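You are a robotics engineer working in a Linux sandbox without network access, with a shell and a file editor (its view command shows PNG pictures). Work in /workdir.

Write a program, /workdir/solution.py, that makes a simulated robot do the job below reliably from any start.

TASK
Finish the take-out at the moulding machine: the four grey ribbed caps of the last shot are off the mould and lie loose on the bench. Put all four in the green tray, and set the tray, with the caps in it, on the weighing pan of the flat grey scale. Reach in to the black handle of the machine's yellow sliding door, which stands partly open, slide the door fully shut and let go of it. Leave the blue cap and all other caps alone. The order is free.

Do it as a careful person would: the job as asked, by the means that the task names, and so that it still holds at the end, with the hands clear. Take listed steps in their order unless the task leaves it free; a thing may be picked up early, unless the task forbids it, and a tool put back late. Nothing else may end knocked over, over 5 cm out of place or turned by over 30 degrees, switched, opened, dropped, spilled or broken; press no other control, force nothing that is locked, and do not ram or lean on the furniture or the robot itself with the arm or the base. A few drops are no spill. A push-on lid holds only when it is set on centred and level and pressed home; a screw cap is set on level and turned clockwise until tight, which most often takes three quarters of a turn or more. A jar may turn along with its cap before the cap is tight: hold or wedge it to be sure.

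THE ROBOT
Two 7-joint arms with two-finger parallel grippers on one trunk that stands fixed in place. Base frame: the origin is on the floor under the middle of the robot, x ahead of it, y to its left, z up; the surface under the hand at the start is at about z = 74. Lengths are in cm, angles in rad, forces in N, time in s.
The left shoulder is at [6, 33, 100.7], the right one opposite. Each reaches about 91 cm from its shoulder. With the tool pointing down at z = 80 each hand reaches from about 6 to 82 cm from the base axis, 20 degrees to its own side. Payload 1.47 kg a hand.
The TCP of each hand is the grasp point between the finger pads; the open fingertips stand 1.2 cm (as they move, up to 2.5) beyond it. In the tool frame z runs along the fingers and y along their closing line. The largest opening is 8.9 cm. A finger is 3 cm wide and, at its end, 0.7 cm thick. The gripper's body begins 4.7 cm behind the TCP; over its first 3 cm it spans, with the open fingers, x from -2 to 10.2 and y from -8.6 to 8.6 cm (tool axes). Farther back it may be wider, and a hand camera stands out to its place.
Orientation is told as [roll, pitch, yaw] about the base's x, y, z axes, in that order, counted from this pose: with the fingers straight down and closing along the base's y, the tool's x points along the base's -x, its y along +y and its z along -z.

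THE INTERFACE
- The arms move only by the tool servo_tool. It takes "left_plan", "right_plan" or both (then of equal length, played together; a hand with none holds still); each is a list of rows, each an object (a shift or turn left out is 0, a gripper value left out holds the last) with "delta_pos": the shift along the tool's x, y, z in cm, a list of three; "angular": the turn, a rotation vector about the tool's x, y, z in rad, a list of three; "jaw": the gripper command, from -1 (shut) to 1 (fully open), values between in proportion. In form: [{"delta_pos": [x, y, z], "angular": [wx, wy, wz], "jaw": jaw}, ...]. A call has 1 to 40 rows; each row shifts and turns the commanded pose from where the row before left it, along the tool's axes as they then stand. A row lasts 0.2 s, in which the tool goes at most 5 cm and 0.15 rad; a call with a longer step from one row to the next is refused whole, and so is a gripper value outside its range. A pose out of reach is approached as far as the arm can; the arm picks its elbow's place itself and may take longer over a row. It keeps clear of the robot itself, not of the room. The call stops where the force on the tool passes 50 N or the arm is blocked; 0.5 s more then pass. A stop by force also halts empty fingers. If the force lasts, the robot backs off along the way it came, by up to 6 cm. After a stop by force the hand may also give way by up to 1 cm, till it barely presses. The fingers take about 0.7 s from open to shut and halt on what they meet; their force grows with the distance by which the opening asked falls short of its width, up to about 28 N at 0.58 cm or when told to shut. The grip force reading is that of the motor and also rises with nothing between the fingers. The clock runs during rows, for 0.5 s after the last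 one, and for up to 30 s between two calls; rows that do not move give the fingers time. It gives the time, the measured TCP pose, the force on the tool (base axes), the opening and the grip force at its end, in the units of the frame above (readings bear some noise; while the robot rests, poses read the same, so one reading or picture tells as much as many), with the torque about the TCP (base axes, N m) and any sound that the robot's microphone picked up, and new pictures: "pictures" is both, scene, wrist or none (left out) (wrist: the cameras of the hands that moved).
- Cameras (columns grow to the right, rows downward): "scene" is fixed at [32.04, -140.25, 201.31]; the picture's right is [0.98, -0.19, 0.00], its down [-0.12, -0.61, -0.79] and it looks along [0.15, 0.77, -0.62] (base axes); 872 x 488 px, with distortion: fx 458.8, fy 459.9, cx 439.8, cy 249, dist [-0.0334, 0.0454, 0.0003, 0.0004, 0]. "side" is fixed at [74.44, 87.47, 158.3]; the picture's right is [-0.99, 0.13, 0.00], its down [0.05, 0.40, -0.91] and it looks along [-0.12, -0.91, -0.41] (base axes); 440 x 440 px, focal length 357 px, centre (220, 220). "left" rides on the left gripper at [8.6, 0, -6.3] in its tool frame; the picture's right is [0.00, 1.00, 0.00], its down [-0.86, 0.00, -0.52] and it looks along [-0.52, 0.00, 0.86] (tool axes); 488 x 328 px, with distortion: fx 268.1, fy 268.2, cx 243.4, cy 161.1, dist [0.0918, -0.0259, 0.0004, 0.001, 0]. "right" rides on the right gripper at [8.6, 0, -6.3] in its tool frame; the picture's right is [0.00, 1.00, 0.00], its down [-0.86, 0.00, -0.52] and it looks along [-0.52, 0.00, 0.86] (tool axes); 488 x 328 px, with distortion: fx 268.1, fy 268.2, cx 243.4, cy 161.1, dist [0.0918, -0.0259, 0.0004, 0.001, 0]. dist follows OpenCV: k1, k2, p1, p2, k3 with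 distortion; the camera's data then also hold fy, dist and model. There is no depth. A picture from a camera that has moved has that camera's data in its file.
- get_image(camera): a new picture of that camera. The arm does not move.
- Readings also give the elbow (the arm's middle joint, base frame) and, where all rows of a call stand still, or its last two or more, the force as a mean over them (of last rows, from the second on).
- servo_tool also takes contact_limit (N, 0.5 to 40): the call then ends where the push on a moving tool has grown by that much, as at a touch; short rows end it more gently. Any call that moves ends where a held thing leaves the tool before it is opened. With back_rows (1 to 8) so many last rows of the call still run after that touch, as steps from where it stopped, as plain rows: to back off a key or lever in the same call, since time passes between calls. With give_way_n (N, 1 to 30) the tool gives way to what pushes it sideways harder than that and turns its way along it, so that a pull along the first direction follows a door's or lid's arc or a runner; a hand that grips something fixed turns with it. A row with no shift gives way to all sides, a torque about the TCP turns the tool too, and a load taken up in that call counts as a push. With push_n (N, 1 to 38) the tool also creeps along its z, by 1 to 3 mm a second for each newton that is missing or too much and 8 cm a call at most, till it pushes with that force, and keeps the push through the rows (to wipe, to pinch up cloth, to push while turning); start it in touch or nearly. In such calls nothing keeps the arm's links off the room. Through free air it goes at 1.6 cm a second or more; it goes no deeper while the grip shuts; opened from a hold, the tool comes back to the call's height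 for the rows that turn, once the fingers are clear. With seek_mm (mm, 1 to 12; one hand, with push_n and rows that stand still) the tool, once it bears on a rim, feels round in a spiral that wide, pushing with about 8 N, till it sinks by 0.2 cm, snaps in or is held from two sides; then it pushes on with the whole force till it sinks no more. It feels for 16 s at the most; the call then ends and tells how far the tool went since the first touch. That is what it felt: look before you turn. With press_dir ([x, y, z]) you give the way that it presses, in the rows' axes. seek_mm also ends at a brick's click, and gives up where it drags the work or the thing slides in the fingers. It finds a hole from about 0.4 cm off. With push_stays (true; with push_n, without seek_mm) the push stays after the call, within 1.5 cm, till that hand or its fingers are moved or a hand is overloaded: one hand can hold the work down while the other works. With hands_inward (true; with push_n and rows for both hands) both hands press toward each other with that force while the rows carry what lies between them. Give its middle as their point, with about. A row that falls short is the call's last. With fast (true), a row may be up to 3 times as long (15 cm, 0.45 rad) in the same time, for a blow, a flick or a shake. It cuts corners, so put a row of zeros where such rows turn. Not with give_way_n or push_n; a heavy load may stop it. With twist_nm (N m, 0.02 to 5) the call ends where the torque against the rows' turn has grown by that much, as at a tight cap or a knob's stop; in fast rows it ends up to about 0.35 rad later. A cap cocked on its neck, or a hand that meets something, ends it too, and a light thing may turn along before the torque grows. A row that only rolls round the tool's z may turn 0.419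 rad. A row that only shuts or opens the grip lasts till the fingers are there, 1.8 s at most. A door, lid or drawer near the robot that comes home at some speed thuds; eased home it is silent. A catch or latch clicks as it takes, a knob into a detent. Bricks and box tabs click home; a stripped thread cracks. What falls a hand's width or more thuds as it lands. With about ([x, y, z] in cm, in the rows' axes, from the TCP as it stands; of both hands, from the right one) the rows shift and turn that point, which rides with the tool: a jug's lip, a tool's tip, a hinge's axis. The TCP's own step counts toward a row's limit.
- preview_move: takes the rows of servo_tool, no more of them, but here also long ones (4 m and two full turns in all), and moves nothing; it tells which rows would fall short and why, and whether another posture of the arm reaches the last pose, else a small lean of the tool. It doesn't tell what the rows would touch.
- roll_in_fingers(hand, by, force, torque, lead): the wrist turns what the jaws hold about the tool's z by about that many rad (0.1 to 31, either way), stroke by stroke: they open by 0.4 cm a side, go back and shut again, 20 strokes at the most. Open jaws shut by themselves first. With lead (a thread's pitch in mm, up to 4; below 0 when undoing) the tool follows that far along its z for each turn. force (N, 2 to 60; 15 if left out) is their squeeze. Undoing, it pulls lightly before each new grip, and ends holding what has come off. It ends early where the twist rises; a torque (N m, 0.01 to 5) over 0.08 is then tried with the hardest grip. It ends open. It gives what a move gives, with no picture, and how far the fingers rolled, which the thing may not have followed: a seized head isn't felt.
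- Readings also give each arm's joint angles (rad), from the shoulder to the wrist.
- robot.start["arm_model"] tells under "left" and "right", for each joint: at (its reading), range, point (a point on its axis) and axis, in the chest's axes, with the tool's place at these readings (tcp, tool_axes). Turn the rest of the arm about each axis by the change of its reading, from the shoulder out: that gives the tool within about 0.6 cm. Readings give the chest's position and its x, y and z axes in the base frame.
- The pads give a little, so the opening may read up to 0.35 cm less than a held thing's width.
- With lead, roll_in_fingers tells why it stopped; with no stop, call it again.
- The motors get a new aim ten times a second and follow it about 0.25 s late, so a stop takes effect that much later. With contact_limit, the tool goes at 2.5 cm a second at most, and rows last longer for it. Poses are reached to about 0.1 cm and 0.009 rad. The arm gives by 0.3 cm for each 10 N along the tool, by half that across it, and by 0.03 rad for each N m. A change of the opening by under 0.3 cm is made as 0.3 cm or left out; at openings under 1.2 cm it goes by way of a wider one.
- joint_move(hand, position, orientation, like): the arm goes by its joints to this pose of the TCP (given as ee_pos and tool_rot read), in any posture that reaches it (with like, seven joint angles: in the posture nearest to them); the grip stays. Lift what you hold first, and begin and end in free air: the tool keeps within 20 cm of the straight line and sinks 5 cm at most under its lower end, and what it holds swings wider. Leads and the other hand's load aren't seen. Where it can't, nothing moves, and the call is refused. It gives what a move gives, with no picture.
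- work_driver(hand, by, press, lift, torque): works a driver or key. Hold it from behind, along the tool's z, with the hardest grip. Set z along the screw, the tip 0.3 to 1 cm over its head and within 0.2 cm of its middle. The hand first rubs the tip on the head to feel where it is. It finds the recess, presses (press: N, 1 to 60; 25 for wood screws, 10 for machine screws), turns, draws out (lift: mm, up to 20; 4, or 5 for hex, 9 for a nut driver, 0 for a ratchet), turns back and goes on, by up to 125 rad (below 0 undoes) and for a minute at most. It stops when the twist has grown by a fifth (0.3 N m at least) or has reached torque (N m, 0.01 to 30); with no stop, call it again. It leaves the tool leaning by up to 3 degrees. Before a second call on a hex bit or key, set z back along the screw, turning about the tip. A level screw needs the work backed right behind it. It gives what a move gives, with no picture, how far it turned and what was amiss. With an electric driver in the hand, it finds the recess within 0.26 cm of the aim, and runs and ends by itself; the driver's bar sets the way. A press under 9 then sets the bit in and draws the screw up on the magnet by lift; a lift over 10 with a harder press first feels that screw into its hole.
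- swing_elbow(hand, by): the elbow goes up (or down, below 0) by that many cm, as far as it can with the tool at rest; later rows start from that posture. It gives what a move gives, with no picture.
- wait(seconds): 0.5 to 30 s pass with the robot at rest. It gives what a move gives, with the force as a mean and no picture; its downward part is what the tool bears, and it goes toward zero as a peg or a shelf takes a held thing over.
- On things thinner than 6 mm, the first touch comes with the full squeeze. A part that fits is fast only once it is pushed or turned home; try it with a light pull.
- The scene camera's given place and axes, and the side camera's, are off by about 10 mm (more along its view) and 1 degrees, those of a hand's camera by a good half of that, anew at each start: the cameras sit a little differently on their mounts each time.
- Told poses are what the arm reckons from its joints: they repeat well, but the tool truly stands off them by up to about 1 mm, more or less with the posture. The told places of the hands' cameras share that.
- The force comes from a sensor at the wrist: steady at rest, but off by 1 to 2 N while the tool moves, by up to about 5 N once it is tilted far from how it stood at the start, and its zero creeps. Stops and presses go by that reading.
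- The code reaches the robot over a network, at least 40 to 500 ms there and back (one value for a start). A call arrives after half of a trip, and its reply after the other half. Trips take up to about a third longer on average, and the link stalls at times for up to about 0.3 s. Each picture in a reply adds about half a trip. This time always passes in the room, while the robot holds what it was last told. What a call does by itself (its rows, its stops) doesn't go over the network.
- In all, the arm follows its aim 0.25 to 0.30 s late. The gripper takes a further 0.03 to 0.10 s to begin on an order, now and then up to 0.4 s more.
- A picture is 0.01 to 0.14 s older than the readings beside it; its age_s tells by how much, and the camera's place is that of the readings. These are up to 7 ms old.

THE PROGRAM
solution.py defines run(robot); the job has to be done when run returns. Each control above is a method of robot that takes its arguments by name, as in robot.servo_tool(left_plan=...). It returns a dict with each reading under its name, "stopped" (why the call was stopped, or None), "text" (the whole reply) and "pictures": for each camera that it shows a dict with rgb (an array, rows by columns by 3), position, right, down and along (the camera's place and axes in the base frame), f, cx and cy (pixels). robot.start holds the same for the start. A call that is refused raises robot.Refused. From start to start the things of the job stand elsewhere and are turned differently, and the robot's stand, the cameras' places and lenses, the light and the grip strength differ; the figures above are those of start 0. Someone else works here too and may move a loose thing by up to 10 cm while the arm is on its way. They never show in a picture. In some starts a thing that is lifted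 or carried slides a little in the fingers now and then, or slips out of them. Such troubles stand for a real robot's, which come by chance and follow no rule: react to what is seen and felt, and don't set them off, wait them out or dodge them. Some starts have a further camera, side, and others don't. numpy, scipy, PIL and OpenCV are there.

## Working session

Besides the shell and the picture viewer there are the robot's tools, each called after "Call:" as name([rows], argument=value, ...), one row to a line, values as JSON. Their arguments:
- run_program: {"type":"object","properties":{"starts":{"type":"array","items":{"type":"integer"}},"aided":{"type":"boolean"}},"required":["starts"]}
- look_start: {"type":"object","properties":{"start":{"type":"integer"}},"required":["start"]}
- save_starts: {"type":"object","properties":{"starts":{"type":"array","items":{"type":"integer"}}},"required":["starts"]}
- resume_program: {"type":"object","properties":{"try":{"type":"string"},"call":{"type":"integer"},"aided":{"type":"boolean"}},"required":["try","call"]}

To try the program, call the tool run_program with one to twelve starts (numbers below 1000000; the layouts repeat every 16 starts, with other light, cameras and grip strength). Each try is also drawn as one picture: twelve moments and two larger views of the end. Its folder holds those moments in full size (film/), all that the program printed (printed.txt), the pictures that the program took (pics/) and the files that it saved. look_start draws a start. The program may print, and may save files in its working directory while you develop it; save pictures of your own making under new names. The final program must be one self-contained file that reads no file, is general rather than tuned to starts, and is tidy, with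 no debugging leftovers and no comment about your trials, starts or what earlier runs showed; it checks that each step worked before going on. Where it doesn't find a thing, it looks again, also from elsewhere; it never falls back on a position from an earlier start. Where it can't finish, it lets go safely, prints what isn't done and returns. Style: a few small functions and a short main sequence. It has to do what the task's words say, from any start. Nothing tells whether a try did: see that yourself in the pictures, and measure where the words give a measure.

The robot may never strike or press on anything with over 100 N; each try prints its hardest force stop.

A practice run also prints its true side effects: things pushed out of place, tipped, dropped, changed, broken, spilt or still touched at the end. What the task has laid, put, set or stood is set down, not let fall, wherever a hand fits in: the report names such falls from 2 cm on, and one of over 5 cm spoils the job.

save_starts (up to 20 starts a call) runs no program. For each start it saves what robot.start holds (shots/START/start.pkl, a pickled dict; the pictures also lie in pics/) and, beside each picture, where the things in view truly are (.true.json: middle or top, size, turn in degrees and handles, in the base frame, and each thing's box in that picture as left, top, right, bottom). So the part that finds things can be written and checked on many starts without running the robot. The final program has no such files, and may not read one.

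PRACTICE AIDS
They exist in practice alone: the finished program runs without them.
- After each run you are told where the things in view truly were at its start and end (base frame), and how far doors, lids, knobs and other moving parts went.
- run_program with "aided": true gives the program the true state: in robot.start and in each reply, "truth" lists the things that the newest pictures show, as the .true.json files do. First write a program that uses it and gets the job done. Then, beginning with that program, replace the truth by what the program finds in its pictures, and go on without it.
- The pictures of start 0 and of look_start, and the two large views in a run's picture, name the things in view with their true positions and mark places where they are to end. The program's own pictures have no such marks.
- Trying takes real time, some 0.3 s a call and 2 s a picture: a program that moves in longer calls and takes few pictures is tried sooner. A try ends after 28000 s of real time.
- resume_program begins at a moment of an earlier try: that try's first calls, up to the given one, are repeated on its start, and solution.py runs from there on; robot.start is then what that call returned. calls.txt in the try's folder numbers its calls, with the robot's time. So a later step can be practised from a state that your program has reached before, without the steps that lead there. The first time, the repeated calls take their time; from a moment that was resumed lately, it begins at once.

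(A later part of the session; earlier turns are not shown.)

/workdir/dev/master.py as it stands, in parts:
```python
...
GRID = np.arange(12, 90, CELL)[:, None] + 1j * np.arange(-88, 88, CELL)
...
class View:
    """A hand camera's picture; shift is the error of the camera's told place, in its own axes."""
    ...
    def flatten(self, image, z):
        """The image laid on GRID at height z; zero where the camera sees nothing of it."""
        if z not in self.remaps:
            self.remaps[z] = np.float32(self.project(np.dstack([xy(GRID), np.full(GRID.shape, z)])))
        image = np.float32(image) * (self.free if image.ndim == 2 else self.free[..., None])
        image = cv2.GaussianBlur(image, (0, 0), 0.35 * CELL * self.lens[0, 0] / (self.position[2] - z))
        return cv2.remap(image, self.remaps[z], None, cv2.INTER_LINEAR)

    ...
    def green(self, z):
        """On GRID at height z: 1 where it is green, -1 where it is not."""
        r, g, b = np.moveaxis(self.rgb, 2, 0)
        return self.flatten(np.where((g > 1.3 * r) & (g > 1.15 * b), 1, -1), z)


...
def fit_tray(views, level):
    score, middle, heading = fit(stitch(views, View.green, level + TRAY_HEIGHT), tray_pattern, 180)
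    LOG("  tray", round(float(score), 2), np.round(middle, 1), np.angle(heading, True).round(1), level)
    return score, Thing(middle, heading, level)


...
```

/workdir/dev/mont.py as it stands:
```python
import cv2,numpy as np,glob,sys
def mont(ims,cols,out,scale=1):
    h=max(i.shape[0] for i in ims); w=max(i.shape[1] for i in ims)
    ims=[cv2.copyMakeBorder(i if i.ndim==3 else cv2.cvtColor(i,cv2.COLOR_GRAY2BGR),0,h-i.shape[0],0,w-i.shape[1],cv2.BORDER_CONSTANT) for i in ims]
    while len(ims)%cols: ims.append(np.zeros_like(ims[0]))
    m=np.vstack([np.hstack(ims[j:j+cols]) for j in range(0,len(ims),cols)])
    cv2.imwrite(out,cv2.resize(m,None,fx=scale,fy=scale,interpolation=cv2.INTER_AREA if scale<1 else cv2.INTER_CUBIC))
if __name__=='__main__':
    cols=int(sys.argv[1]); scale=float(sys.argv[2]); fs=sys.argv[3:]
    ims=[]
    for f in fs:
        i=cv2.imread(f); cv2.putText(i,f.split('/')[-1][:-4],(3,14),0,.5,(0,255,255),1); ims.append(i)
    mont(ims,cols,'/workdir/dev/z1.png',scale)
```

```bash
cd /workdir/runs && grep -v "^      " 010_start11/log.txt | grep -v "^  tray" | cut -c1-150 | sed -n '18,200p' | grep -A2 "^cap\|^survey" | grep -v "^--" | head -70; echo; grep -B3 -A12 "left the tool" 010_start0/log.txt | cut -c1-150 | head -40; head -12 010_start11/pics/005_left.json | tr -d '\n '
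```

```text
survey (56.2+9j) [43. -2.8j 43. +8.6j 42.8+3.2j]
  caps 51.0+9.8j:0.73 60.2+10.2j:0.67 51.0-4.6j:0.66 70.2+28.6j:0.40
  in tray [ 7.2+4.2j  7.6-5.j  -7.2+4.2j]
cap (43-2.8j) left 7.4 [1.9 0. ] [59.7 -0.9 78.8  3.1  0. ]
  caps 50.8-4.4j:0.36
SETBACK bring_cap: the cap is not where it was seen
cap (43+8.6j) left 9.1 [4.3 0. ] [58.7 -5.9 78.8  2.3  0. ]
  caps 50.8+9.8j:0.32
SETBACK bring_cap: the cap is not where it was seen
survey (56+9j) [43. -2.8j 42.8+8.4j]
  caps 51.2+9.8j:0.74 60.2+10.2j:0.68 51.0-4.6j:0.66 70.0+28.6j:0.40
  in tray [ 7.4+4.j   7.8-5.j  -7. +4.2j]
cap (43-2.8j) left 9.1 [2.9 0. ] [59.7 -5.1 78.8  2.3  0. ]
  caps
SETBACK bring_cap: the cap is not where it was seen
cap (42.8+8.4j) left 9.4 [1.7 0. ] [58.7 -6.1 78.8  2.3  0. ]
  caps 50.2+9.4j:0.31 47.4+23.8j:0.26
SETBACK bring_cap: the cap is not where it was seen
survey (56+8.8j) [42.2 -4.2j 47.6-11.6j 42.6 +9.j ]
  caps 51.0+9.8j:0.75 60.2+10.2j:0.66 51.4-5.2j:0.64 70.2+28.6j:0.44
  in tray [ 7.4+4.2j  7.8-5.j  -7.6+3.8j]
cap (42.2-4.2j) left 6.5 [3.1 0. ] [58.7 -1.1 78.8  3.1  0. ]
  caps
SETBACK bring_cap: the cap is not where it was seen
cap (47.6-11.6j) left 7.6 [3.1 0. ] [58.7 -5.9 78.8  2.3  0. ]
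  caps 50.8-5.0j:0.36
SETBACK bring_cap: the cap is not where it was seen
cap (42.6+9j) left 6.7 [1.7 0. ] [59.7 -0.9 78.8  3.1  0. ]
  caps 50.6+9.8j:0.33
SETBACK bring_cap: the cap is not where it was seen
survey (56.2+8.8j) [47.4-11.6j 42.8 +8.6j 43.  -2.8j]
  caps 51.2+9.8j:0.73 51.0-4.6j:0.67 60.2+10.2j:0.65 70.2+28.6j:0.40
  in tray [ 7.2+4.j  -7.2+4.2j  7.6-5.j ]
cap (47.4-11.6j) left 9.4 [1.7 0. ] [58.7 -5.9 78.8  2.3  0. ]
  caps 47.6-11.8j:0.26 50.8-1.2j:0.21
SETBACK bring_cap: a finger met something beside the cap
cap (42.8+8.6j) left 7.3 [1.7 0. ] [58.6 -5.7 78.8  2.3  0. ]
  caps 50.2+9.4j:0.28 47.4+23.8j:0.22
SETBACK bring_cap: the cap is not where it was seen
cap (43-2.8j) left 8.3 [3.3 0. ] [60.7  0.1 78.8  3.1  0. ]
  caps
SETBACK bring_cap: the cap is not where it was seen
survey (56+9j) [47.4-11.6j 74.6+51.8j 43.  +9.j ]
  caps 51.2+9.8j:0.70 60.2+10.2j:0.66 50.8-4.6j:0.63 70.0+28.6j:0.33
  in tray [ 7. +4.j   7.4-5.j  -7.4+4.4j]
cap (47.4-11.6j) left 8.8 [1.7  0.25] [58.5 -5.5 79.1  2.3  0.2]
  caps 50.2-4.8j:0.28 47.4-12.4j:0.19
SETBACK bring_cap: a finger met something beside the cap
cap (74.6+51.8j) left 5.3 [4.5  0.25] [58.5 -5.5 79.1  2.3  0.2]
  caps 75.8+51.6j:0.32
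SETBACK bring_cap: the fingers shut to 0.0 cm
cap (43+9j) left 9.6 [1.3 0. ] [60.7 -0.7 78.8  3.1  0. ]
  caps
SETBACK bring_cap: the cap is not where it was seen
survey (55.6-3j) [42.2 -3.2j 70.6+30.6j 43.  +8.6j 42.8 +3.2j]
  caps 51.0+9.8j:0.71 51.0-4.6j:0.65 60.2+10.4j:0.62 70.2+28.6j:0.47
  in tray [ 7. +4.2j -7.4+4.2j  7.6-5.j ]
cap (42.2-3.2j) left 7.9 [1.5 0. ] [59.7 -4.7 78.8  2.5  0. ]
  caps 50.6-4.8j:0.31
SETBACK bring_cap: the cap is not where it was seen
cap (43+8.6j) left 10.6 [3.7 0. ] [59.7 -4.7 78.8  2.5  0. ]
  caps
SETBACK bring_cap: the cap is not where it was seen

       290.7 right [ 64.29 -19.21  77.37   3.    -0.  ] 2.95 [-0.1, -0.7, -0.3]  
         left 0.07
       292.0 right [ 64.31 -19.22  77.36   3.    -0.  ] 0.29 [0.1, -0.8, -0.2]  
       294.4 right [ 57.86 -24.69  81.34   2.61   0.  ] 0.0 [-0.2, -0.4, -0.3] stopped in row 9 (right hand): the held thing left the tool; the comman
         err [13.16 32.31  0.04  1.04  0.  ]
SETBACK weigh_tray: stopped in row 9 (right hand): the held thing left the tool; the commanded pose is now the measured one
       295.5 right [ 57.84 -24.65  81.3    2.62   0.  ] 1.6 [-0.4, -0.4, -0.3]  
       297.1 right [ 57.83 -24.72  91.97   2.62   0.  ] 1.6 [-0.5, -0.3, -0.7]  
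       299.7 right [ 47.9  -56.99 107.15   3.14   0.54] 1.6 [-0.1, -0.1, -0.1]  
       300.9 right [ 47.91 -56.99 107.15   3.14   0.54] 1.6 [0.1, -0.1, -0.2]  
       302.4 right [ 47.91 -56.99 107.15   3.14   0.54] 8.88 [-0.2, -0.2, -0.2]  
  tray 0.15 (47-80.4j) 13.0 74.0
  tray 0.15 (46.2-79.8j) 17.0 75.8
SETBACK clear_bench: the tray is not in sight
       305.1 right [ 38.93 -48.02 122.17   3.14   0.55] 8.88 [-0.1, -0.1, -0.3]  
       306.2 right [ 38.93 -48.01 122.18   3.14   0.55] 8.88 [-0.2, -0.2, -0.3]  
       307.5 left [ 35.96  50.69 122.17   3.14   0.55] 8.88 [-0.9, 0.5, 0.5]  
       308.7 left [ 35.96  50.71 122.16   3.14   0.54] 8.88 [-0.8, 0.4, 0.3]  
{"position":[43.03,47.93,131.96],"right":[0.0001,-1.0,-0.0025],"down":[-1.0,-0.0001,0.0023],"along":[-0.0023,0.0025,-1.0],"f":268.1,"cx":243.4,"cy":161.1,"fy":268.2,"dist":[0.0918,-0.0259,0.0004,0.001,0],"model":"radial","age_s":0.03}
```

View /workdir/runs/010_start12/film.png

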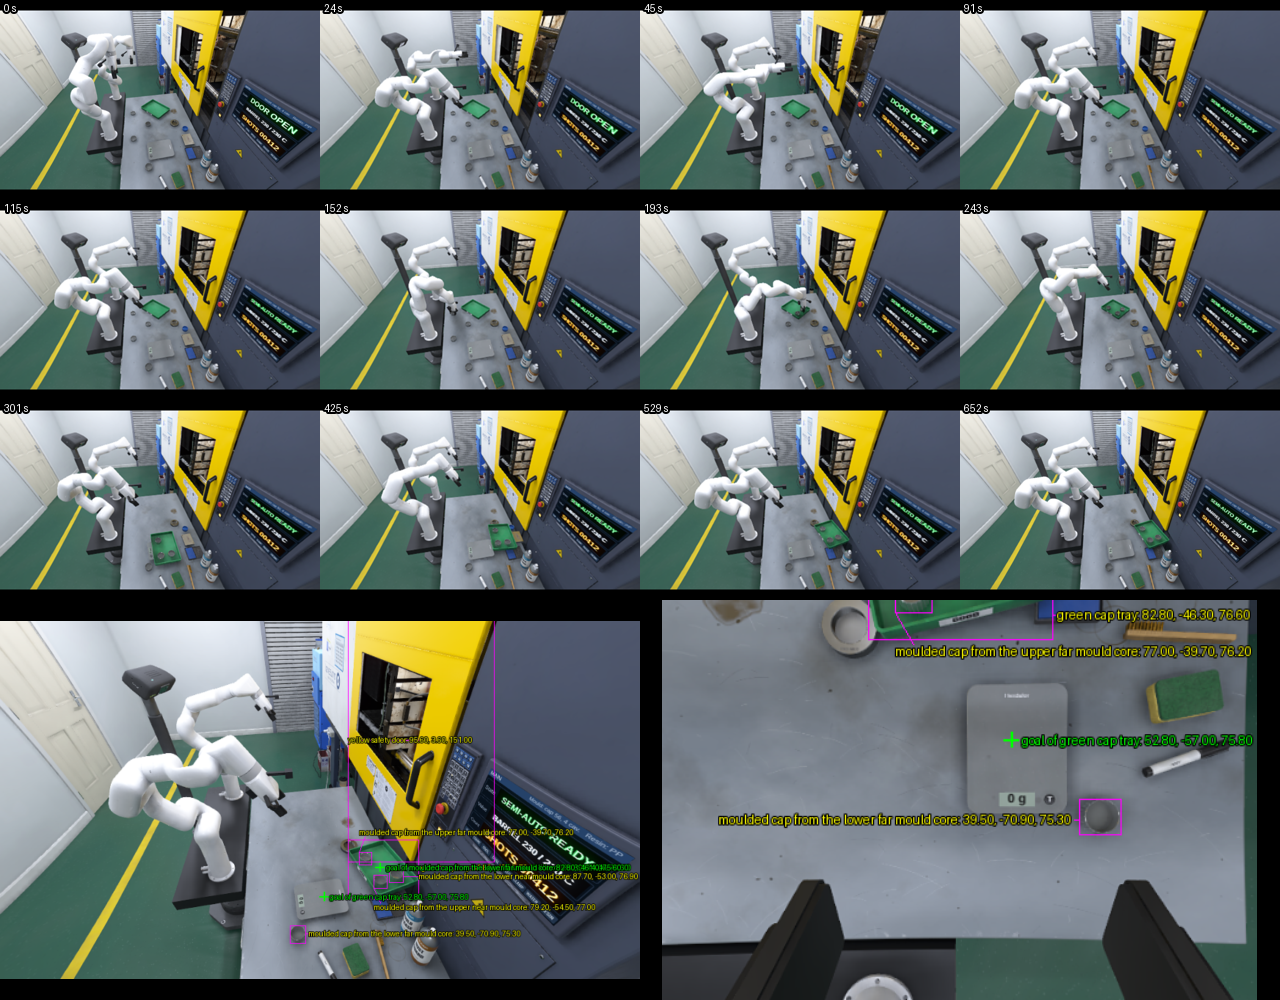

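```bash
cd /workdir/dev && cat > rp.py <<'E'
import json,glob,cv2,numpy as np,sys
sys.path.insert(0,'/workdir/dev')
from mont import mont
def pics(run):
    out=[]
    for f in sorted(glob.glob(f'/workdir/runs/{run}/pics/*.json')):
        if '/000_' in f or 'true' in f: continue
        p={k:np.array(v) if isinstance(v,list) else v for k,v in json.load(open(f)).items()}
        p['rgb']=cv2.imread(f[:-5]+'.png')[...,::-1]; p['name']=f.split('/')[-1][:-5]; out.append(p)
    return out
E
cat > t10.py <<'E'
from rp import *; from master import *
ims=[]
for s in (0,2,3,5,7,11,12,20):
    P=[p for p in pics(f'010_start{s}') if abs(p['position'][2]-117)<.5]
    for p in (P[3],P[min(len(P)-1,6)]):
        v=View(p,np.zeros(3)); q,t=max((fit_tray([v],l) for l in (74.,75.8)),key=lambda r:r[0])
        g=v.green(t.level+2.5); i,j=np.unravel_index(abs(GRID-t.middle).argmin(),GRID.shape); W=np.s_[max(0,i-90):i+91,j-90:j+91]
        ims+=[np.uint8(v.flatten(v.rgb,t.level+2.5)[W][...,::-1]),np.uint8((g[W]+1)*127)]
mont(ims,8,'z1.png',1.1)
E
python3 t10.py
```

```text
Traceback (most recent call last):
  File "/workdir/dev/t10.py", line 9, in <module>
    mont(ims,8,'z1.png',1.1)
    ~~~~^^^^^^^^^^^^^^^^^^^^
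  File "/workdir/dev/mont.py", line 4, in mont
    ims=[cv2.copyMakeBorder(i if i.ndim==3 else cv2.cvtColor(i,cv2.COLOR_GRAY2BGR),0,h-i.shape[0],0,w-i.shape[1],cv2.BORDER_CONSTANT) for i in ims]
                                                ~~~~~~~~~~~~^^^^^^^^^^^^^^^^^^^^^^
cv2.error: OpenCV(4.12.0) /io/opencv/modules/imgproc/src/color.cpp:199: error: (-215:Assertion failed) !_src.empty() in function 'cvtColor'
```

View /workdir/dev/z1.png

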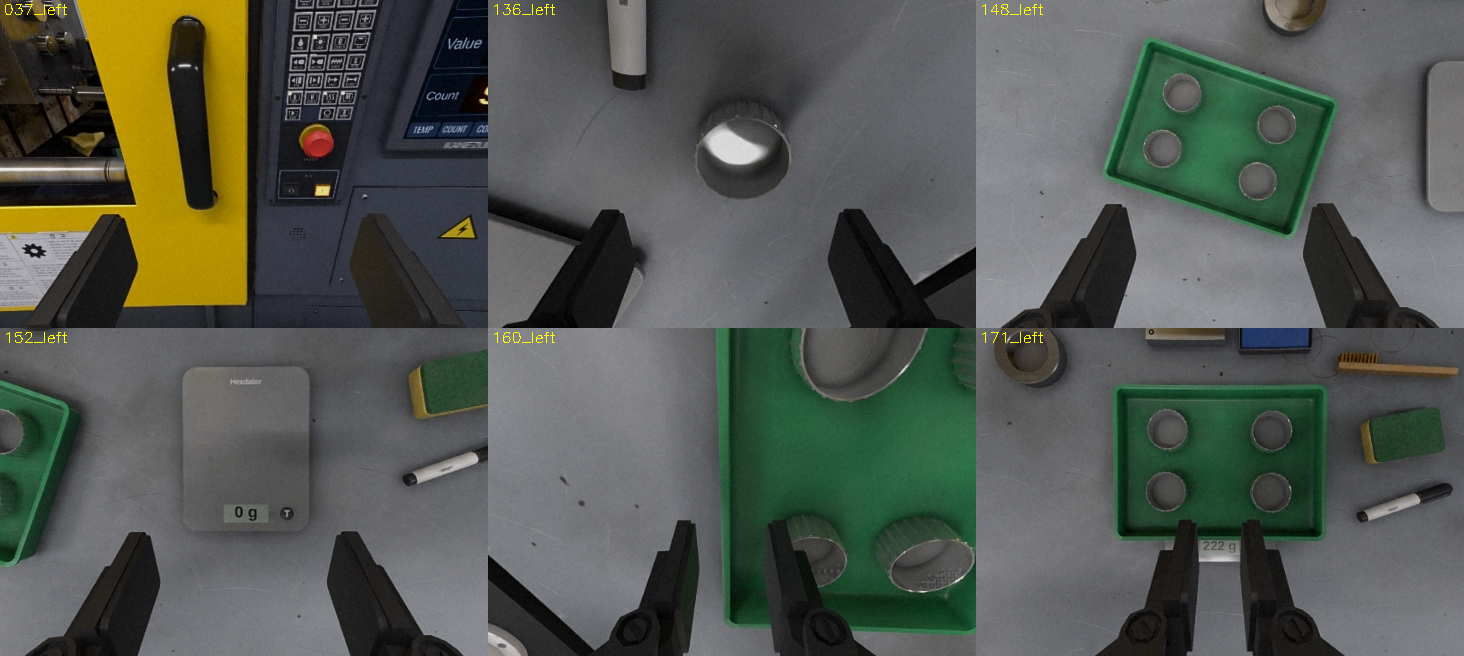

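```bash
cd /workdir/dev && sed -i 's/j-90:j+91/max(0,j-90):j+91/' t10.py && python3 t10.py
```

```text
(no output)
```

View /workdir/dev/z1.png

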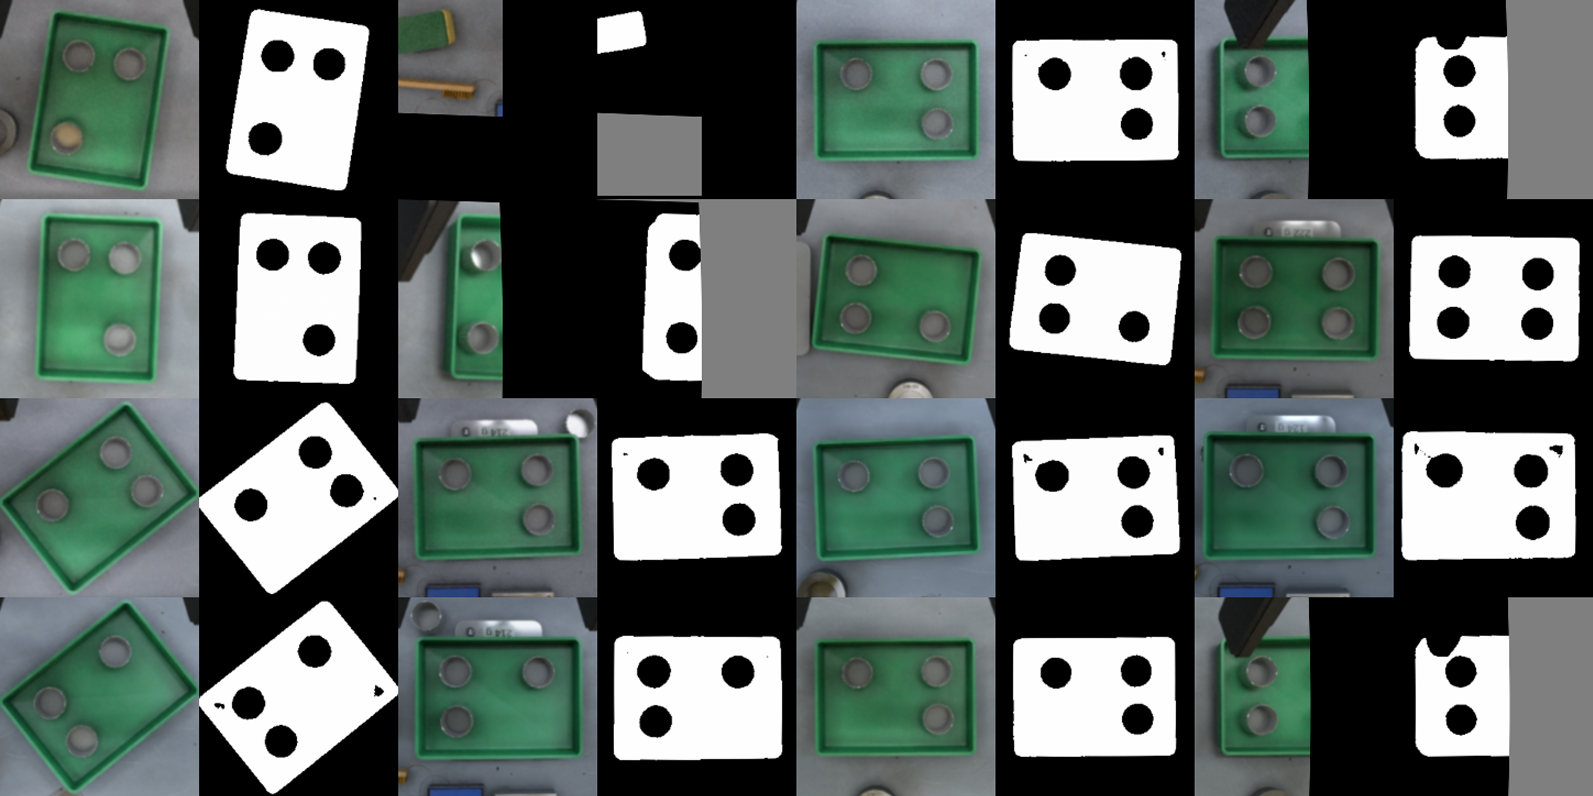

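```bash
cd /workdir/runs && python3 - <<'E'
import glob,re,numpy as np
E=[]
for f in sorted(glob.glob('010*/log.txt')):
    L=open(f).read().split('\n')
    for i,l in enumerate(L):
        if ' err [' in l:
            e=np.array(l.split('[')[1].split(']')[0].split(),float); E.append(e)
            if abs(e[:3]).max()>.3 or abs(e[3:]).max()>.02: print(f[4:11],L[i-1].strip()[:75],e)
print(np.percentile(np.abs(E),[50,90],axis=0))
for f in sorted(glob.glob('010*/log.txt')):
    print(f[4:11],' '.join(l.split()[1] for l in open(f) if l.strip().startswith('left ') and len(l.split())==2))
E
sed -n '/^handle/,/^after/p' 010_start7/log.txt | cut -c1-100,170-260
```

```text
start0/ 294.4 right [ 57.86 -24.69  81.34   2.61   0.  ] 0.0 [-0.2, -0.4, -0.3] sto [13.16 32.31  0.04  1.04  0.  ]
[[0.05  0.05  0.04  0.    0.   ]
 [0.122 0.11  0.12  0.01  0.01 ]]
start0/ 0.1 1.15 0.14 1.24 -0.03 1.07 -0.05 1.01 0.07 0.97 2.75
start11 0.08 1.21 -0.18 0.92 -0.07 1.06 0.01 4.25 4.87 4.68 -0.1
start12 -0.12 1.03 0.05 1.27 -0.12 1.0 0.1 3.22 -0.08 2.73 0.57 -0.04 4.3 0.97
start2/ -0.01 1.02 -0.08 0.95 -0.03 0.67 -0.1 1.13
start20 0.06 1.15 -0.1 1.02 0.2 1.19 -0.14 0.93
start3/ 0.09 1.21 -0.06 1.08 0.18 1.29 -0.09 1.05
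start5/ -0.05 1.05 -0.09 0.97 -0.1 1.04 -0.06 1.03 0.06 3.39
start7/ -0.07 1.01 0.17 1.29 -0.08 1.11 0.0 3.14 -0.06 1.06 0.06 3.2
handle [ 90.5 -19.1 122.3]
       52.4 right [ 78.41 -19.1  122.38   3.15   1.57] 8.88 [2.1, 3.2, 1.3]  
         err [-0.06  0.04  0.08  0.   -0.  ]
       58.1 right [ 90.49 -19.07 122.34   3.14   1.57] 8.88 [2.4, 3.3, 1.3]  
         err [ 0.02  0.07  0.04 -0.    0.  ]
       60.2 right [ 90.5  -19.12 122.29   3.14   1.57] 3.63 [3.2, 4.1, 1.3]  
       70.4 right [ 90.48 -39.14 122.33   3.17   1.57] 3.63 [2.3, 4.4, 1.3] stopped in row 25 (rightmmanded pose now  : click
door stopped in row 25 (right hand): the force on the tool changed by as much as was asked; the commrue
       71.8 right [ 90.39 -39.26 122.29   3.14   1.57] 8.88 [2.5, 3.3, 1.3]  
       77.5 right [ 78.42 -39.27 122.31   3.14   1.57] 8.88 [2.3, 3.4, 1.6]  
       79.3 right [ 69.19 -45.13 129.     3.14   1.57] 8.88 [2.2, 3.3, 1.3]  
       80.5 right [ 69.21 -45.14 128.99   3.14   1.57] 8.88 [2.1, 3.3, 1.4]  
       82.9 right [ 69.22 -33.1  128.97   3.14   1.57] 8.88 [2.4, 3.3, 1.0]  
       84.1 right [ 69.24 -33.15 128.96   3.14   1.57] 8.88 [2.4, 3.2, 0.9]  
after [ 90.6 -39.1 122.2]
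```

```bash
cd /workdir && sed -n 1,380p dev/master.py
```

```text
"""Shut the machine's door, put the four grey caps in the green tray and set the tray on the scale.

All things are found with the hand cameras. Lengths are in cm. A place on the bench is a complex
number x + iy; a hand pose is [x, y, z, yaw, lean], with lean as the turn about the closing line.
"""
from collections import namedtuple
from itertools import product

import cv2
import numpy as np
from scipy.ndimage import binary_fill_holes, maximum_filter
from scipy.spatial import cKDTree
from scipy.spatial.transform import Rotation

LOG = (lambda f: lambda *a: print(*a, file=f, flush=True))(open("log.txt", "w"))
PI = np.pi
BENCH = 74.0
CAP_COUNT, CAP_RADIUS, CAP_HEIGHT = 4, 2.9, 2.6
TRAY_SIZE, TRAY_HEIGHT, TRAY_FLOOR = (29.0, 21.0), 3.5, 0.3
SCALE_SIZE, SCALE_TOP = (21.7, 16.7), BENCH + 1.8
PAN, DISPLAY, TARE_KEY = 1.8, -8.6, -8.6 - 5.5j  # in the scale's axes
TRAY_ON_PAN = 3.6  # the tray's middle in the scale's axes: over the pan and clear of the tare key
OPEN = 8.9
OPEN_TIPS = np.array([[1.37, -4.8, 1.25], [1.37, 4.8, 1.25]])  # the edges that the hand camera sees
LOOK_DOWN = 0.545  # the lean at which the hand camera looks straight down
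CELL = 0.2
GRID = np.arange(12, 90, CELL)[:, None] + 1j * np.arange(-88, 88, CELL)

Thing = namedtuple("Thing", "middle heading level")  # heading has length 1; level is the height of its foot


class Setback(Exception):
    """A step did not go as planned."""


# ---------------------------------------------------------------- geometry

def xy(places):
    return np.stack([np.real(places), np.imag(places)], -1)


def tool_axes(yaw, lean):
    return Rotation.from_euler("yz", [lean, yaw]).as_matrix() @ np.diag([-1.0, 1.0, -1.0])


def raised(pose, by):
    return pose + [0, 0, by, 0, 0]


def fingertip(gap):
    """How far the fingertips stand beyond the TCP."""
    return np.interp(gap, [3.0, 5.8, 7.5, OPEN], [2.55, 2.23, 1.8, 1.3])


def circle(radius, middle=0):
    """Points and outward normals, one per millimetre."""
    normals = np.exp(2j * PI * np.arange(0, 1, 0.1 / (2 * PI * radius)))
    return middle + radius * normals, normals


def rectangle(size, middle=0, corner=0.0):
    """Points and outward normals, one per millimetre, without the rounded corners."""
    sides = [(normal * (out / 2 + 1j * np.arange(corner - span / 2, span / 2 - corner, 0.1)), normal)
             for normal, (out, span) in zip((1, 1j, -1, -1j), (size, size[::-1]) * 2)]
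    return middle + np.hstack([p for p, _ in sides]), np.hstack([np.full(len(p), n) for p, n in sides])


def within(thing, size, places, margin=0.0):
    local = (places - thing.middle) / thing.heading
    return (abs(local.real) < size[0] / 2 - margin) & (abs(local.imag) < size[1] / 2 - margin)


# ---------------------------------------------------------------- seeing

class View:
    """A hand camera's picture; shift is the error of the camera's told place, in its own axes."""

    def __init__(self, picture, shift, fingers=()):
        self.rgb = cv2.GaussianBlur(np.float32(picture["rgb"]), (0, 0), 0.8)
        self.axes = np.stack([picture["right"], picture["down"], picture["along"]], 1)
        self.position = picture["position"] + self.axes @ shift
        self.lens = np.array([[picture["f"], 0, picture["cx"]],
                              [0, picture.get("fy", picture["f"]), picture["cy"]], [0, 0, 1.0]])
        self.dist = np.float64(picture.get("dist", np.zeros(5)))
        self.free = np.ones(self.rgb.shape[:2], np.float32)
        for corners in fingers:
            cv2.fillConvexPoly(self.free, cv2.convexHull(np.int32(self.project(corners))), 0)
        self.remaps = {}

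    def project(self, points):
        local = (points - self.position) @ self.axes
        flat = local[..., :2] / np.maximum(local[..., 2:], 1e-3)
        r2 = np.minimum((flat ** 2).sum(-1, keepdims=True), 1.5)
        return flat * (1 + self.dist[0] * r2 + self.dist[1] * r2 ** 2) * np.diag(self.lens)[:2] + self.lens[:2, 2]

    def rays(self, pixels):
        flat = cv2.undistortPoints(np.float64(pixels).reshape(-1, 1, 2), self.lens, self.dist)[:, 0]
        rays = np.c_[flat, np.ones(len(flat))] @ self.axes.T
        return rays / np.linalg.norm(rays, axis=1, keepdims=True)

    def flatten(self, image, z):
        """The image laid on GRID at height z; zero where the camera sees nothing of it."""
        if z not in self.remaps:
            self.remaps[z] = np.float32(self.project(np.dstack([xy(GRID), np.full(GRID.shape, z)])))
        image = np.float32(image) * (self.free if image.ndim == 2 else self.free[..., None])
        image = cv2.GaussianBlur(image, (0, 0), 0.35 * CELL * self.lens[0, 0] / (self.position[2] - z))
        return cv2.remap(image, self.remaps[z], None, cv2.INTER_LINEAR)

    def edges(self, z):
        """Edges on GRID at height z: the size (0 to 1) is the strength, the angle twice the normal's."""
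        shade = np.log(self.rgb + 20)
        edge = ((cv2.Sobel(shade, -1, 1, 0) + 1j * cv2.Sobel(shade, -1, 0, 1)) ** 2).sum(-1)
        edge = self.flatten(xy(edge / (abs(edge) + 9 * np.median(abs(edge)) + 1e-6)), z) @ [1, 1j]
        along_x, along_y = (np.real(step * np.sqrt(edge).conj()) for step in np.gradient(self.remaps[z] @ [1, 1j]))
        return abs(edge) * np.exp(2j * np.arctan2(along_y, along_x))

    def green(self, z):
        """On GRID at height z: 1 where it is green, -1 where it is not."""
        r, g, b = np.moveaxis(self.rgb, 2, 0)
        return self.flatten(np.where((g > 1.3 * r) & (g > 1.15 * b), 1, -1), z)


def stitch(views, layer, z):
    """One layer of several views, each place taken mostly from the nearest camera that sees it."""
    weights = [(v.flatten(v.free, z) > 0.99) / (1 + abs(GRID - complex(*v.position[:2])) / 30) ** 16 for v in views]
    return sum(w * layer(v, z) for v, w in zip(views, weights)) / (sum(weights) + 1e-30)


def match(field, points, weights):
    """For each cell, the field's mean agreement with weighted points laid round it."""
    reach = int(abs(xy(points)).max() / CELL) + 1
    kernel = np.zeros((2 * reach + 1, 2 * reach + 1), complex)
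    np.add.at(kernel, tuple(np.round(xy(points) / CELL).astype(int).T + reach), weights / len(points))
    return sum(cv2.filter2D(np.float32(part(field)), -1, np.float32(part(kernel)), borderType=cv2.BORDER_CONSTANT)
               for part in (np.real, np.imag) if part(kernel).any())


def fit(field, pattern, sweep):
    """The best score, middle and heading of pattern(heading), for turns up to sweep degrees."""
    left, top, width, height = cv2.boundingRect(np.uint8(field != 0))
    window = np.s_[top:top + height + 1, left:left + width + 1]

    def best_at(degrees):
        scores = match(field[window], *pattern(np.exp(1j * np.radians(degrees))))
        return scores.max(), degrees, GRID[window].flat[scores.argmax()]

    rough = max(map(best_at, range(0, sweep, 4)))[1]
    score, degrees, middle = max(map(best_at, rough + np.arange(-3, 3.1, 0.5)), key=lambda result: result[0])
    return score, middle, np.exp(1j * np.radians(degrees))


def tray_pattern(heading):
    """Green just inside the rim, and none just outside."""
    points, normals = rectangle(TRAY_SIZE, corner=0.6)
    offsets = np.array([[-0.9], [-0.5], [-0.1], [0.3], [0.7], [1.1]])
    return ((points + offsets * normals) * heading).ravel(), np.repeat(-np.sign(offsets), len(points))


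def scale_pattern(heading):
    """The edges of the body, the display and the tare key."""
    parts = [rectangle(SCALE_SIZE, corner=1.8)] + [rectangle((2.4, 6.0), DISPLAY), circle(0.9, TARE_KEY)] * 2
    points, normals = np.hstack(parts) * heading
    return points, normals ** 2


def fit_tray(views, level):
    score, middle, heading = fit(stitch(views, View.green, level + TRAY_HEIGHT), tray_pattern, 180)
    LOG("  tray", round(float(score), 2), np.round(middle, 1), np.angle(heading, True).round(1), level)
    return score, Thing(middle, heading, level)


def find_scale(views):
    score, middle, heading = fit(stitch(views, View.edges, SCALE_TOP), scale_pattern, 360)
    LOG("  scale", round(float(score), 2), np.round(middle, 1), np.angle(heading, True).round(1))
    if score < 0.3:
        raise Setback("the scale is not in sight")
    return Thing(middle, heading, BENCH)


def ring_scores(edges, radius):
    """How well each quarter of a ring fits round each cell."""
    points, normals = circle(radius)
    quarter = np.round(np.angle(normals) / (PI / 2)) % 4
    return np.array([match(edges, points[quarter == k], normals[quarter == k] ** 2) for k in range(4)])


def find_caps(views, level, least):
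    """Grey caps that stand at this level, the clearest first: a rim, a foot, and no wider ring."""
    scores, wide = [], []
    for view in views:
        rim = view.edges(level + CAP_HEIGHT)
        quarters = 0.6 * ring_scores(rim, 2.7) + 0.4 * ring_scores(view.edges(level), 2.6)
        peak = view.rgb.max(-1)
        not_grey = (peak > 1.7 * view.rgb.min(-1)) | (peak < 0.4 * np.median(peak))
        grey = cv2.blur(view.flatten(not_grey, level + CAP_HEIGHT), (15, 15)) < 0.5
        scores.append((quarters.mean(0) + quarters.min(0)) / 2 * grey)
        wide.append(ring_scores(rim, 4.6).mean(0))
    scores = np.max(scores, 0) - 2 * np.maximum(maximum_filter(np.max(wide, 0), 25) - 0.48, 0)
    peaks = (scores > least) & (scores == maximum_filter(scores, 25))
    caps = []
    for place in GRID[peaks][np.argsort(-scores[peaks])]:
        if all(abs(place - cap) > 5 for cap in caps):
            caps.append(place)
    LOG("  caps", *[f"{c:.1f}:{scores[GRID == c][0]:.2f}" for c in caps])
    return caps


def find_fingertips(opened, shut):
    """The pixels of the two open fingertips, from two views that differ only in the jaws."""
    darker = np.log((shut.rgb + 15) / (opened.rgb + 15)).max(-1) > 0.25
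    _, labels, stats, middles = cv2.connectedComponentsWithStats(
        cv2.morphologyEx(np.uint8(darker), cv2.MORPH_OPEN, np.ones((5, 5))))
    tips = []
    for side in (-1, 1):
        blobs = [k for k in range(1, len(stats)) if stats[k, 4] > 400 and (middles[k, 0] - opened.lens[0, 2]) * side > 0]
        if not blobs:
            return None
        rows, columns = np.nonzero(labels == min(blobs, key=lambda k: stats[k, 1]))
        tips.append([columns[rows < rows.min() + 5].mean(), rows.min()])
    return tips


def meet(points, rays):
    """The point nearest to all the lines that run through points along unit rays."""
    across = np.array([np.eye(len(ray)) - np.outer(ray, ray) for ray in rays])
    return np.linalg.solve(across.sum(0), np.einsum("nij,nj->i", across, points))


def handle_ray(view):
    """The ray to the grip of the handle, which is the tall dark island in the yellow door, or None."""
    r, g, b = np.moveaxis(view.rgb, 2, 0)
    yellow = (np.minimum(r, g) > 1.8 * b + 25) & (g > 0.6 * r) & (r > 0.8 * g)
    count, labels, stats, _ = cv2.connectedComponentsWithStats(np.uint8(binary_fill_holes(yellow) & ~yellow))
    bars = [k for k in range(1, count)
            if stats[k, 3] > max(50, 2 * stats[k, 2]) and np.median(r[labels == k]) < 0.5 * np.median(r[yellow])]
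    if not bars:
        return None
    rows, columns = np.nonzero(labels == max(bars, key=lambda k: stats[k, 4]))
    grip = abs((rows - rows.min()) / np.ptp(rows) - 0.68) < 0.12
    return view.rays([columns[grip].mean(), rows[grip].mean()])[0]


def locate_handle(sightings):
    """The handle's place from (camera position, ray) pairs; the bar is upright."""
    origins, rays = map(np.array, zip(*sightings))
    rays = rays / np.linalg.norm(rays[:, :2], axis=1, keepdims=True)
    place = meet(origins[:, :2], rays[:, :2])
    return np.append(place, np.mean(origins[:, 2] + rays[:, 2] * np.linalg.norm(place - origins[:, :2], axis=1)))


# ---------------------------------------------------------------- moving

class Hand:
    def __init__(self, robot, name, side):
        self.robot, self.name, self.side = robot, name, side
        self.shoulder = 6 + 33j * side
        self.other, self.parked, self.holding = None, False, False
        self.camera_shifts = []
        self.note(robot.start)

    def note(self, reply):
        self.axes = Rotation.from_euler("xyz", reply[self.name + "_tool_rot"]).as_matrix() @ tool_axes(0, 0)
        yaw = np.arctan2(-self.axes[0, 1], self.axes[1, 1]) % (2 * PI)
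        self.pose = np.array([*reply[self.name + "_ee_pos"], yaw, np.arctan2(self.axes[2, 0], -self.axes[2, 2])])
        self.gap = reply[self.name + "_gripper_width"]
        LOG("      ", reply["clock"], self.name, self.pose.round(2), self.gap, reply[self.name + "_ft_force"], (reply.get("stopped") or "")[:110], reply.get("text", "").partition("heard")[2][:40].partition("\n")[0])
        return reply

    def twist(self, pose):
        """How far the wrist is turned from the middle of its range."""
        return pose[3] - PI - np.angle(complex(*pose[:2]) - self.shoulder)

    def strain(self, pose):
        """A cost for how awkward a low pose is; infinite if it is clearly out of reach."""
        wrist = abs(complex(*pose[:2]) + 24.7 * np.sin(pose[4]) * np.exp(1j * pose[3]) - self.shoulder)
        if not (19 < wrist < 69 and abs(self.twist(pose)) < 2.4 and 0.2 < pose[3] < 2 * PI - 0.2):
            return np.inf
        return 0.25 * self.twist(pose) ** 2 + 3 * abs(pose[4]) + 0.3 * max(0, 22 - wrist, wrist - 64)

    def rows(self, path, step, turn):
        rows, last, axes = [], self.pose, self.axes
        for goal in path:
            count = int(max(np.linalg.norm((goal - last)[:3]) / step, np.linalg.norm((goal - last)[3:]) / turn)) + 1
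            for pose in np.linspace(last, goal, count + 1)[1:]:
                next_axes = tool_axes(*pose[3:])
                rows.append({"delta_pos": ((pose - last)[:3] @ axes).tolist(),
                             "angular": Rotation.from_matrix(axes.T @ next_axes).as_rotvec().tolist()})
                last, axes = pose, next_axes
        return rows

    def can_follow(self, path):
        try:
            return "short" not in self.robot.preview_move(**{self.name + "_plan": self.rows(path, 10, 0.4)})["text"]
        except self.robot.Refused:
            return False

    def play(self, rows, **options):
        """Runs the rows up to the first stop and gives the last reply."""
        for first in range(0, len(rows), 40):
            reply = self.note(self.robot.servo_tool(**{self.name + "_plan": rows[first:first + 40]}, **options))
            if reply["stopped"]:
                break
        return reply

    def set_out(self):
        """Only one hand at a time is away from its parking place."""
        self.other.park()
        self.parked = False

    def move(self, *path, step=4.0, turn=0.12, **options):
        stopped = self.play(self.rows(path, step, turn), **options)["stopped"]
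        LOG("         err", (self.pose - path[-1]).round(2))
        if stopped:
            raise Setback(stopped)
        if np.linalg.norm((self.pose - path[-1])[:3]) > 1.5:
            raise Setback("the hand fell short of its aim")

    def swing(self, pose):
        """Goes through free air to the pose, with the elbow up."""
        azimuth = np.angle(complex(*pose[:2]) - self.shoulder)
        posture = [-self.side * azimuth, -0.3, 0, 1.8, 0, 1.2 - pose[4], self.side * self.twist(pose)]
        try:
            self.note(self.robot.joint_move(hand=self.name, position=pose[:3].tolist(),
                                            orientation=[0, pose[4], pose[3]], like=posture))
        except self.robot.Refused:
            self.play(self.rows([pose], 4.0, 0.12))
        self.note(self.robot.wait(seconds=0.5))

    def park(self):
        if not self.parked:
            self.swing(overlook(43 + 48j * self.side, 58))
            self.parked = True

    def jaws(self, gap):
        self.play([{"jaw": 2 * gap / OPEN - 1}])

    def grip(self, least, most):
        self.jaws(0)
        self.holding = least < self.gap < most
        if not self.holding:
            raise Setback(f"the fingers shut to {self.gap} cm")

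    def carry(self, *path):
        held = self.gap
        try:
            self.move(*path, step=2.0, turn=0.06)
        finally:
            self.holding = self.gap > held / 2
        if not self.holding:
            raise Setback("the thing has slipped out")

    def lower(self, z):
        """Goes gently down to height z or to a touch, and gives what is left of the way."""
        self.play(self.rows([raised(self.pose, z - self.pose[2])], 0.3, 0.12), contact_limit=5)
        LOG("         left", round(self.pose[2] - z, 2))
        return self.pose[2] - z

    def let_go(self):
        """Sets down whatever is held where it is, and rises clear of the bench."""
        if self.holding:
            self.lower(BENCH + 2)
            self.holding = False
        if self.pose[2] < BENCH + 15:
            self.jaws(min(self.gap + 1.6, OPEN))
            self.play(self.rows([raised(self.pose, BENCH + 18 - self.pose[2])], 3.0, 0.12))

    def picture(self):
        """A picture, and the corners of the fingers that hide part of it."""
        tip = fingertip(self.gap) + 0.2
        finger = np.array([[x, self.gap / 2 + y, z] for x in (-1.5, 1.5)
                           for y, z in ((-0.1, tip), (0.8, tip), (-0.1, -4), (2.2, -4))])
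        fingers = [self.pose[:3] + finger * [1, side, 1] @ self.axes.T for side in (-1, 1)]
        return self.robot.get_image(camera=self.name)["pictures"][self.name], fingers

    def view(self, picture, fingers):
        return View(picture, np.median(self.camera_shifts or [np.zeros(3)], 0), fingers)

    def look(self):
        return self.view(*self.picture())
```

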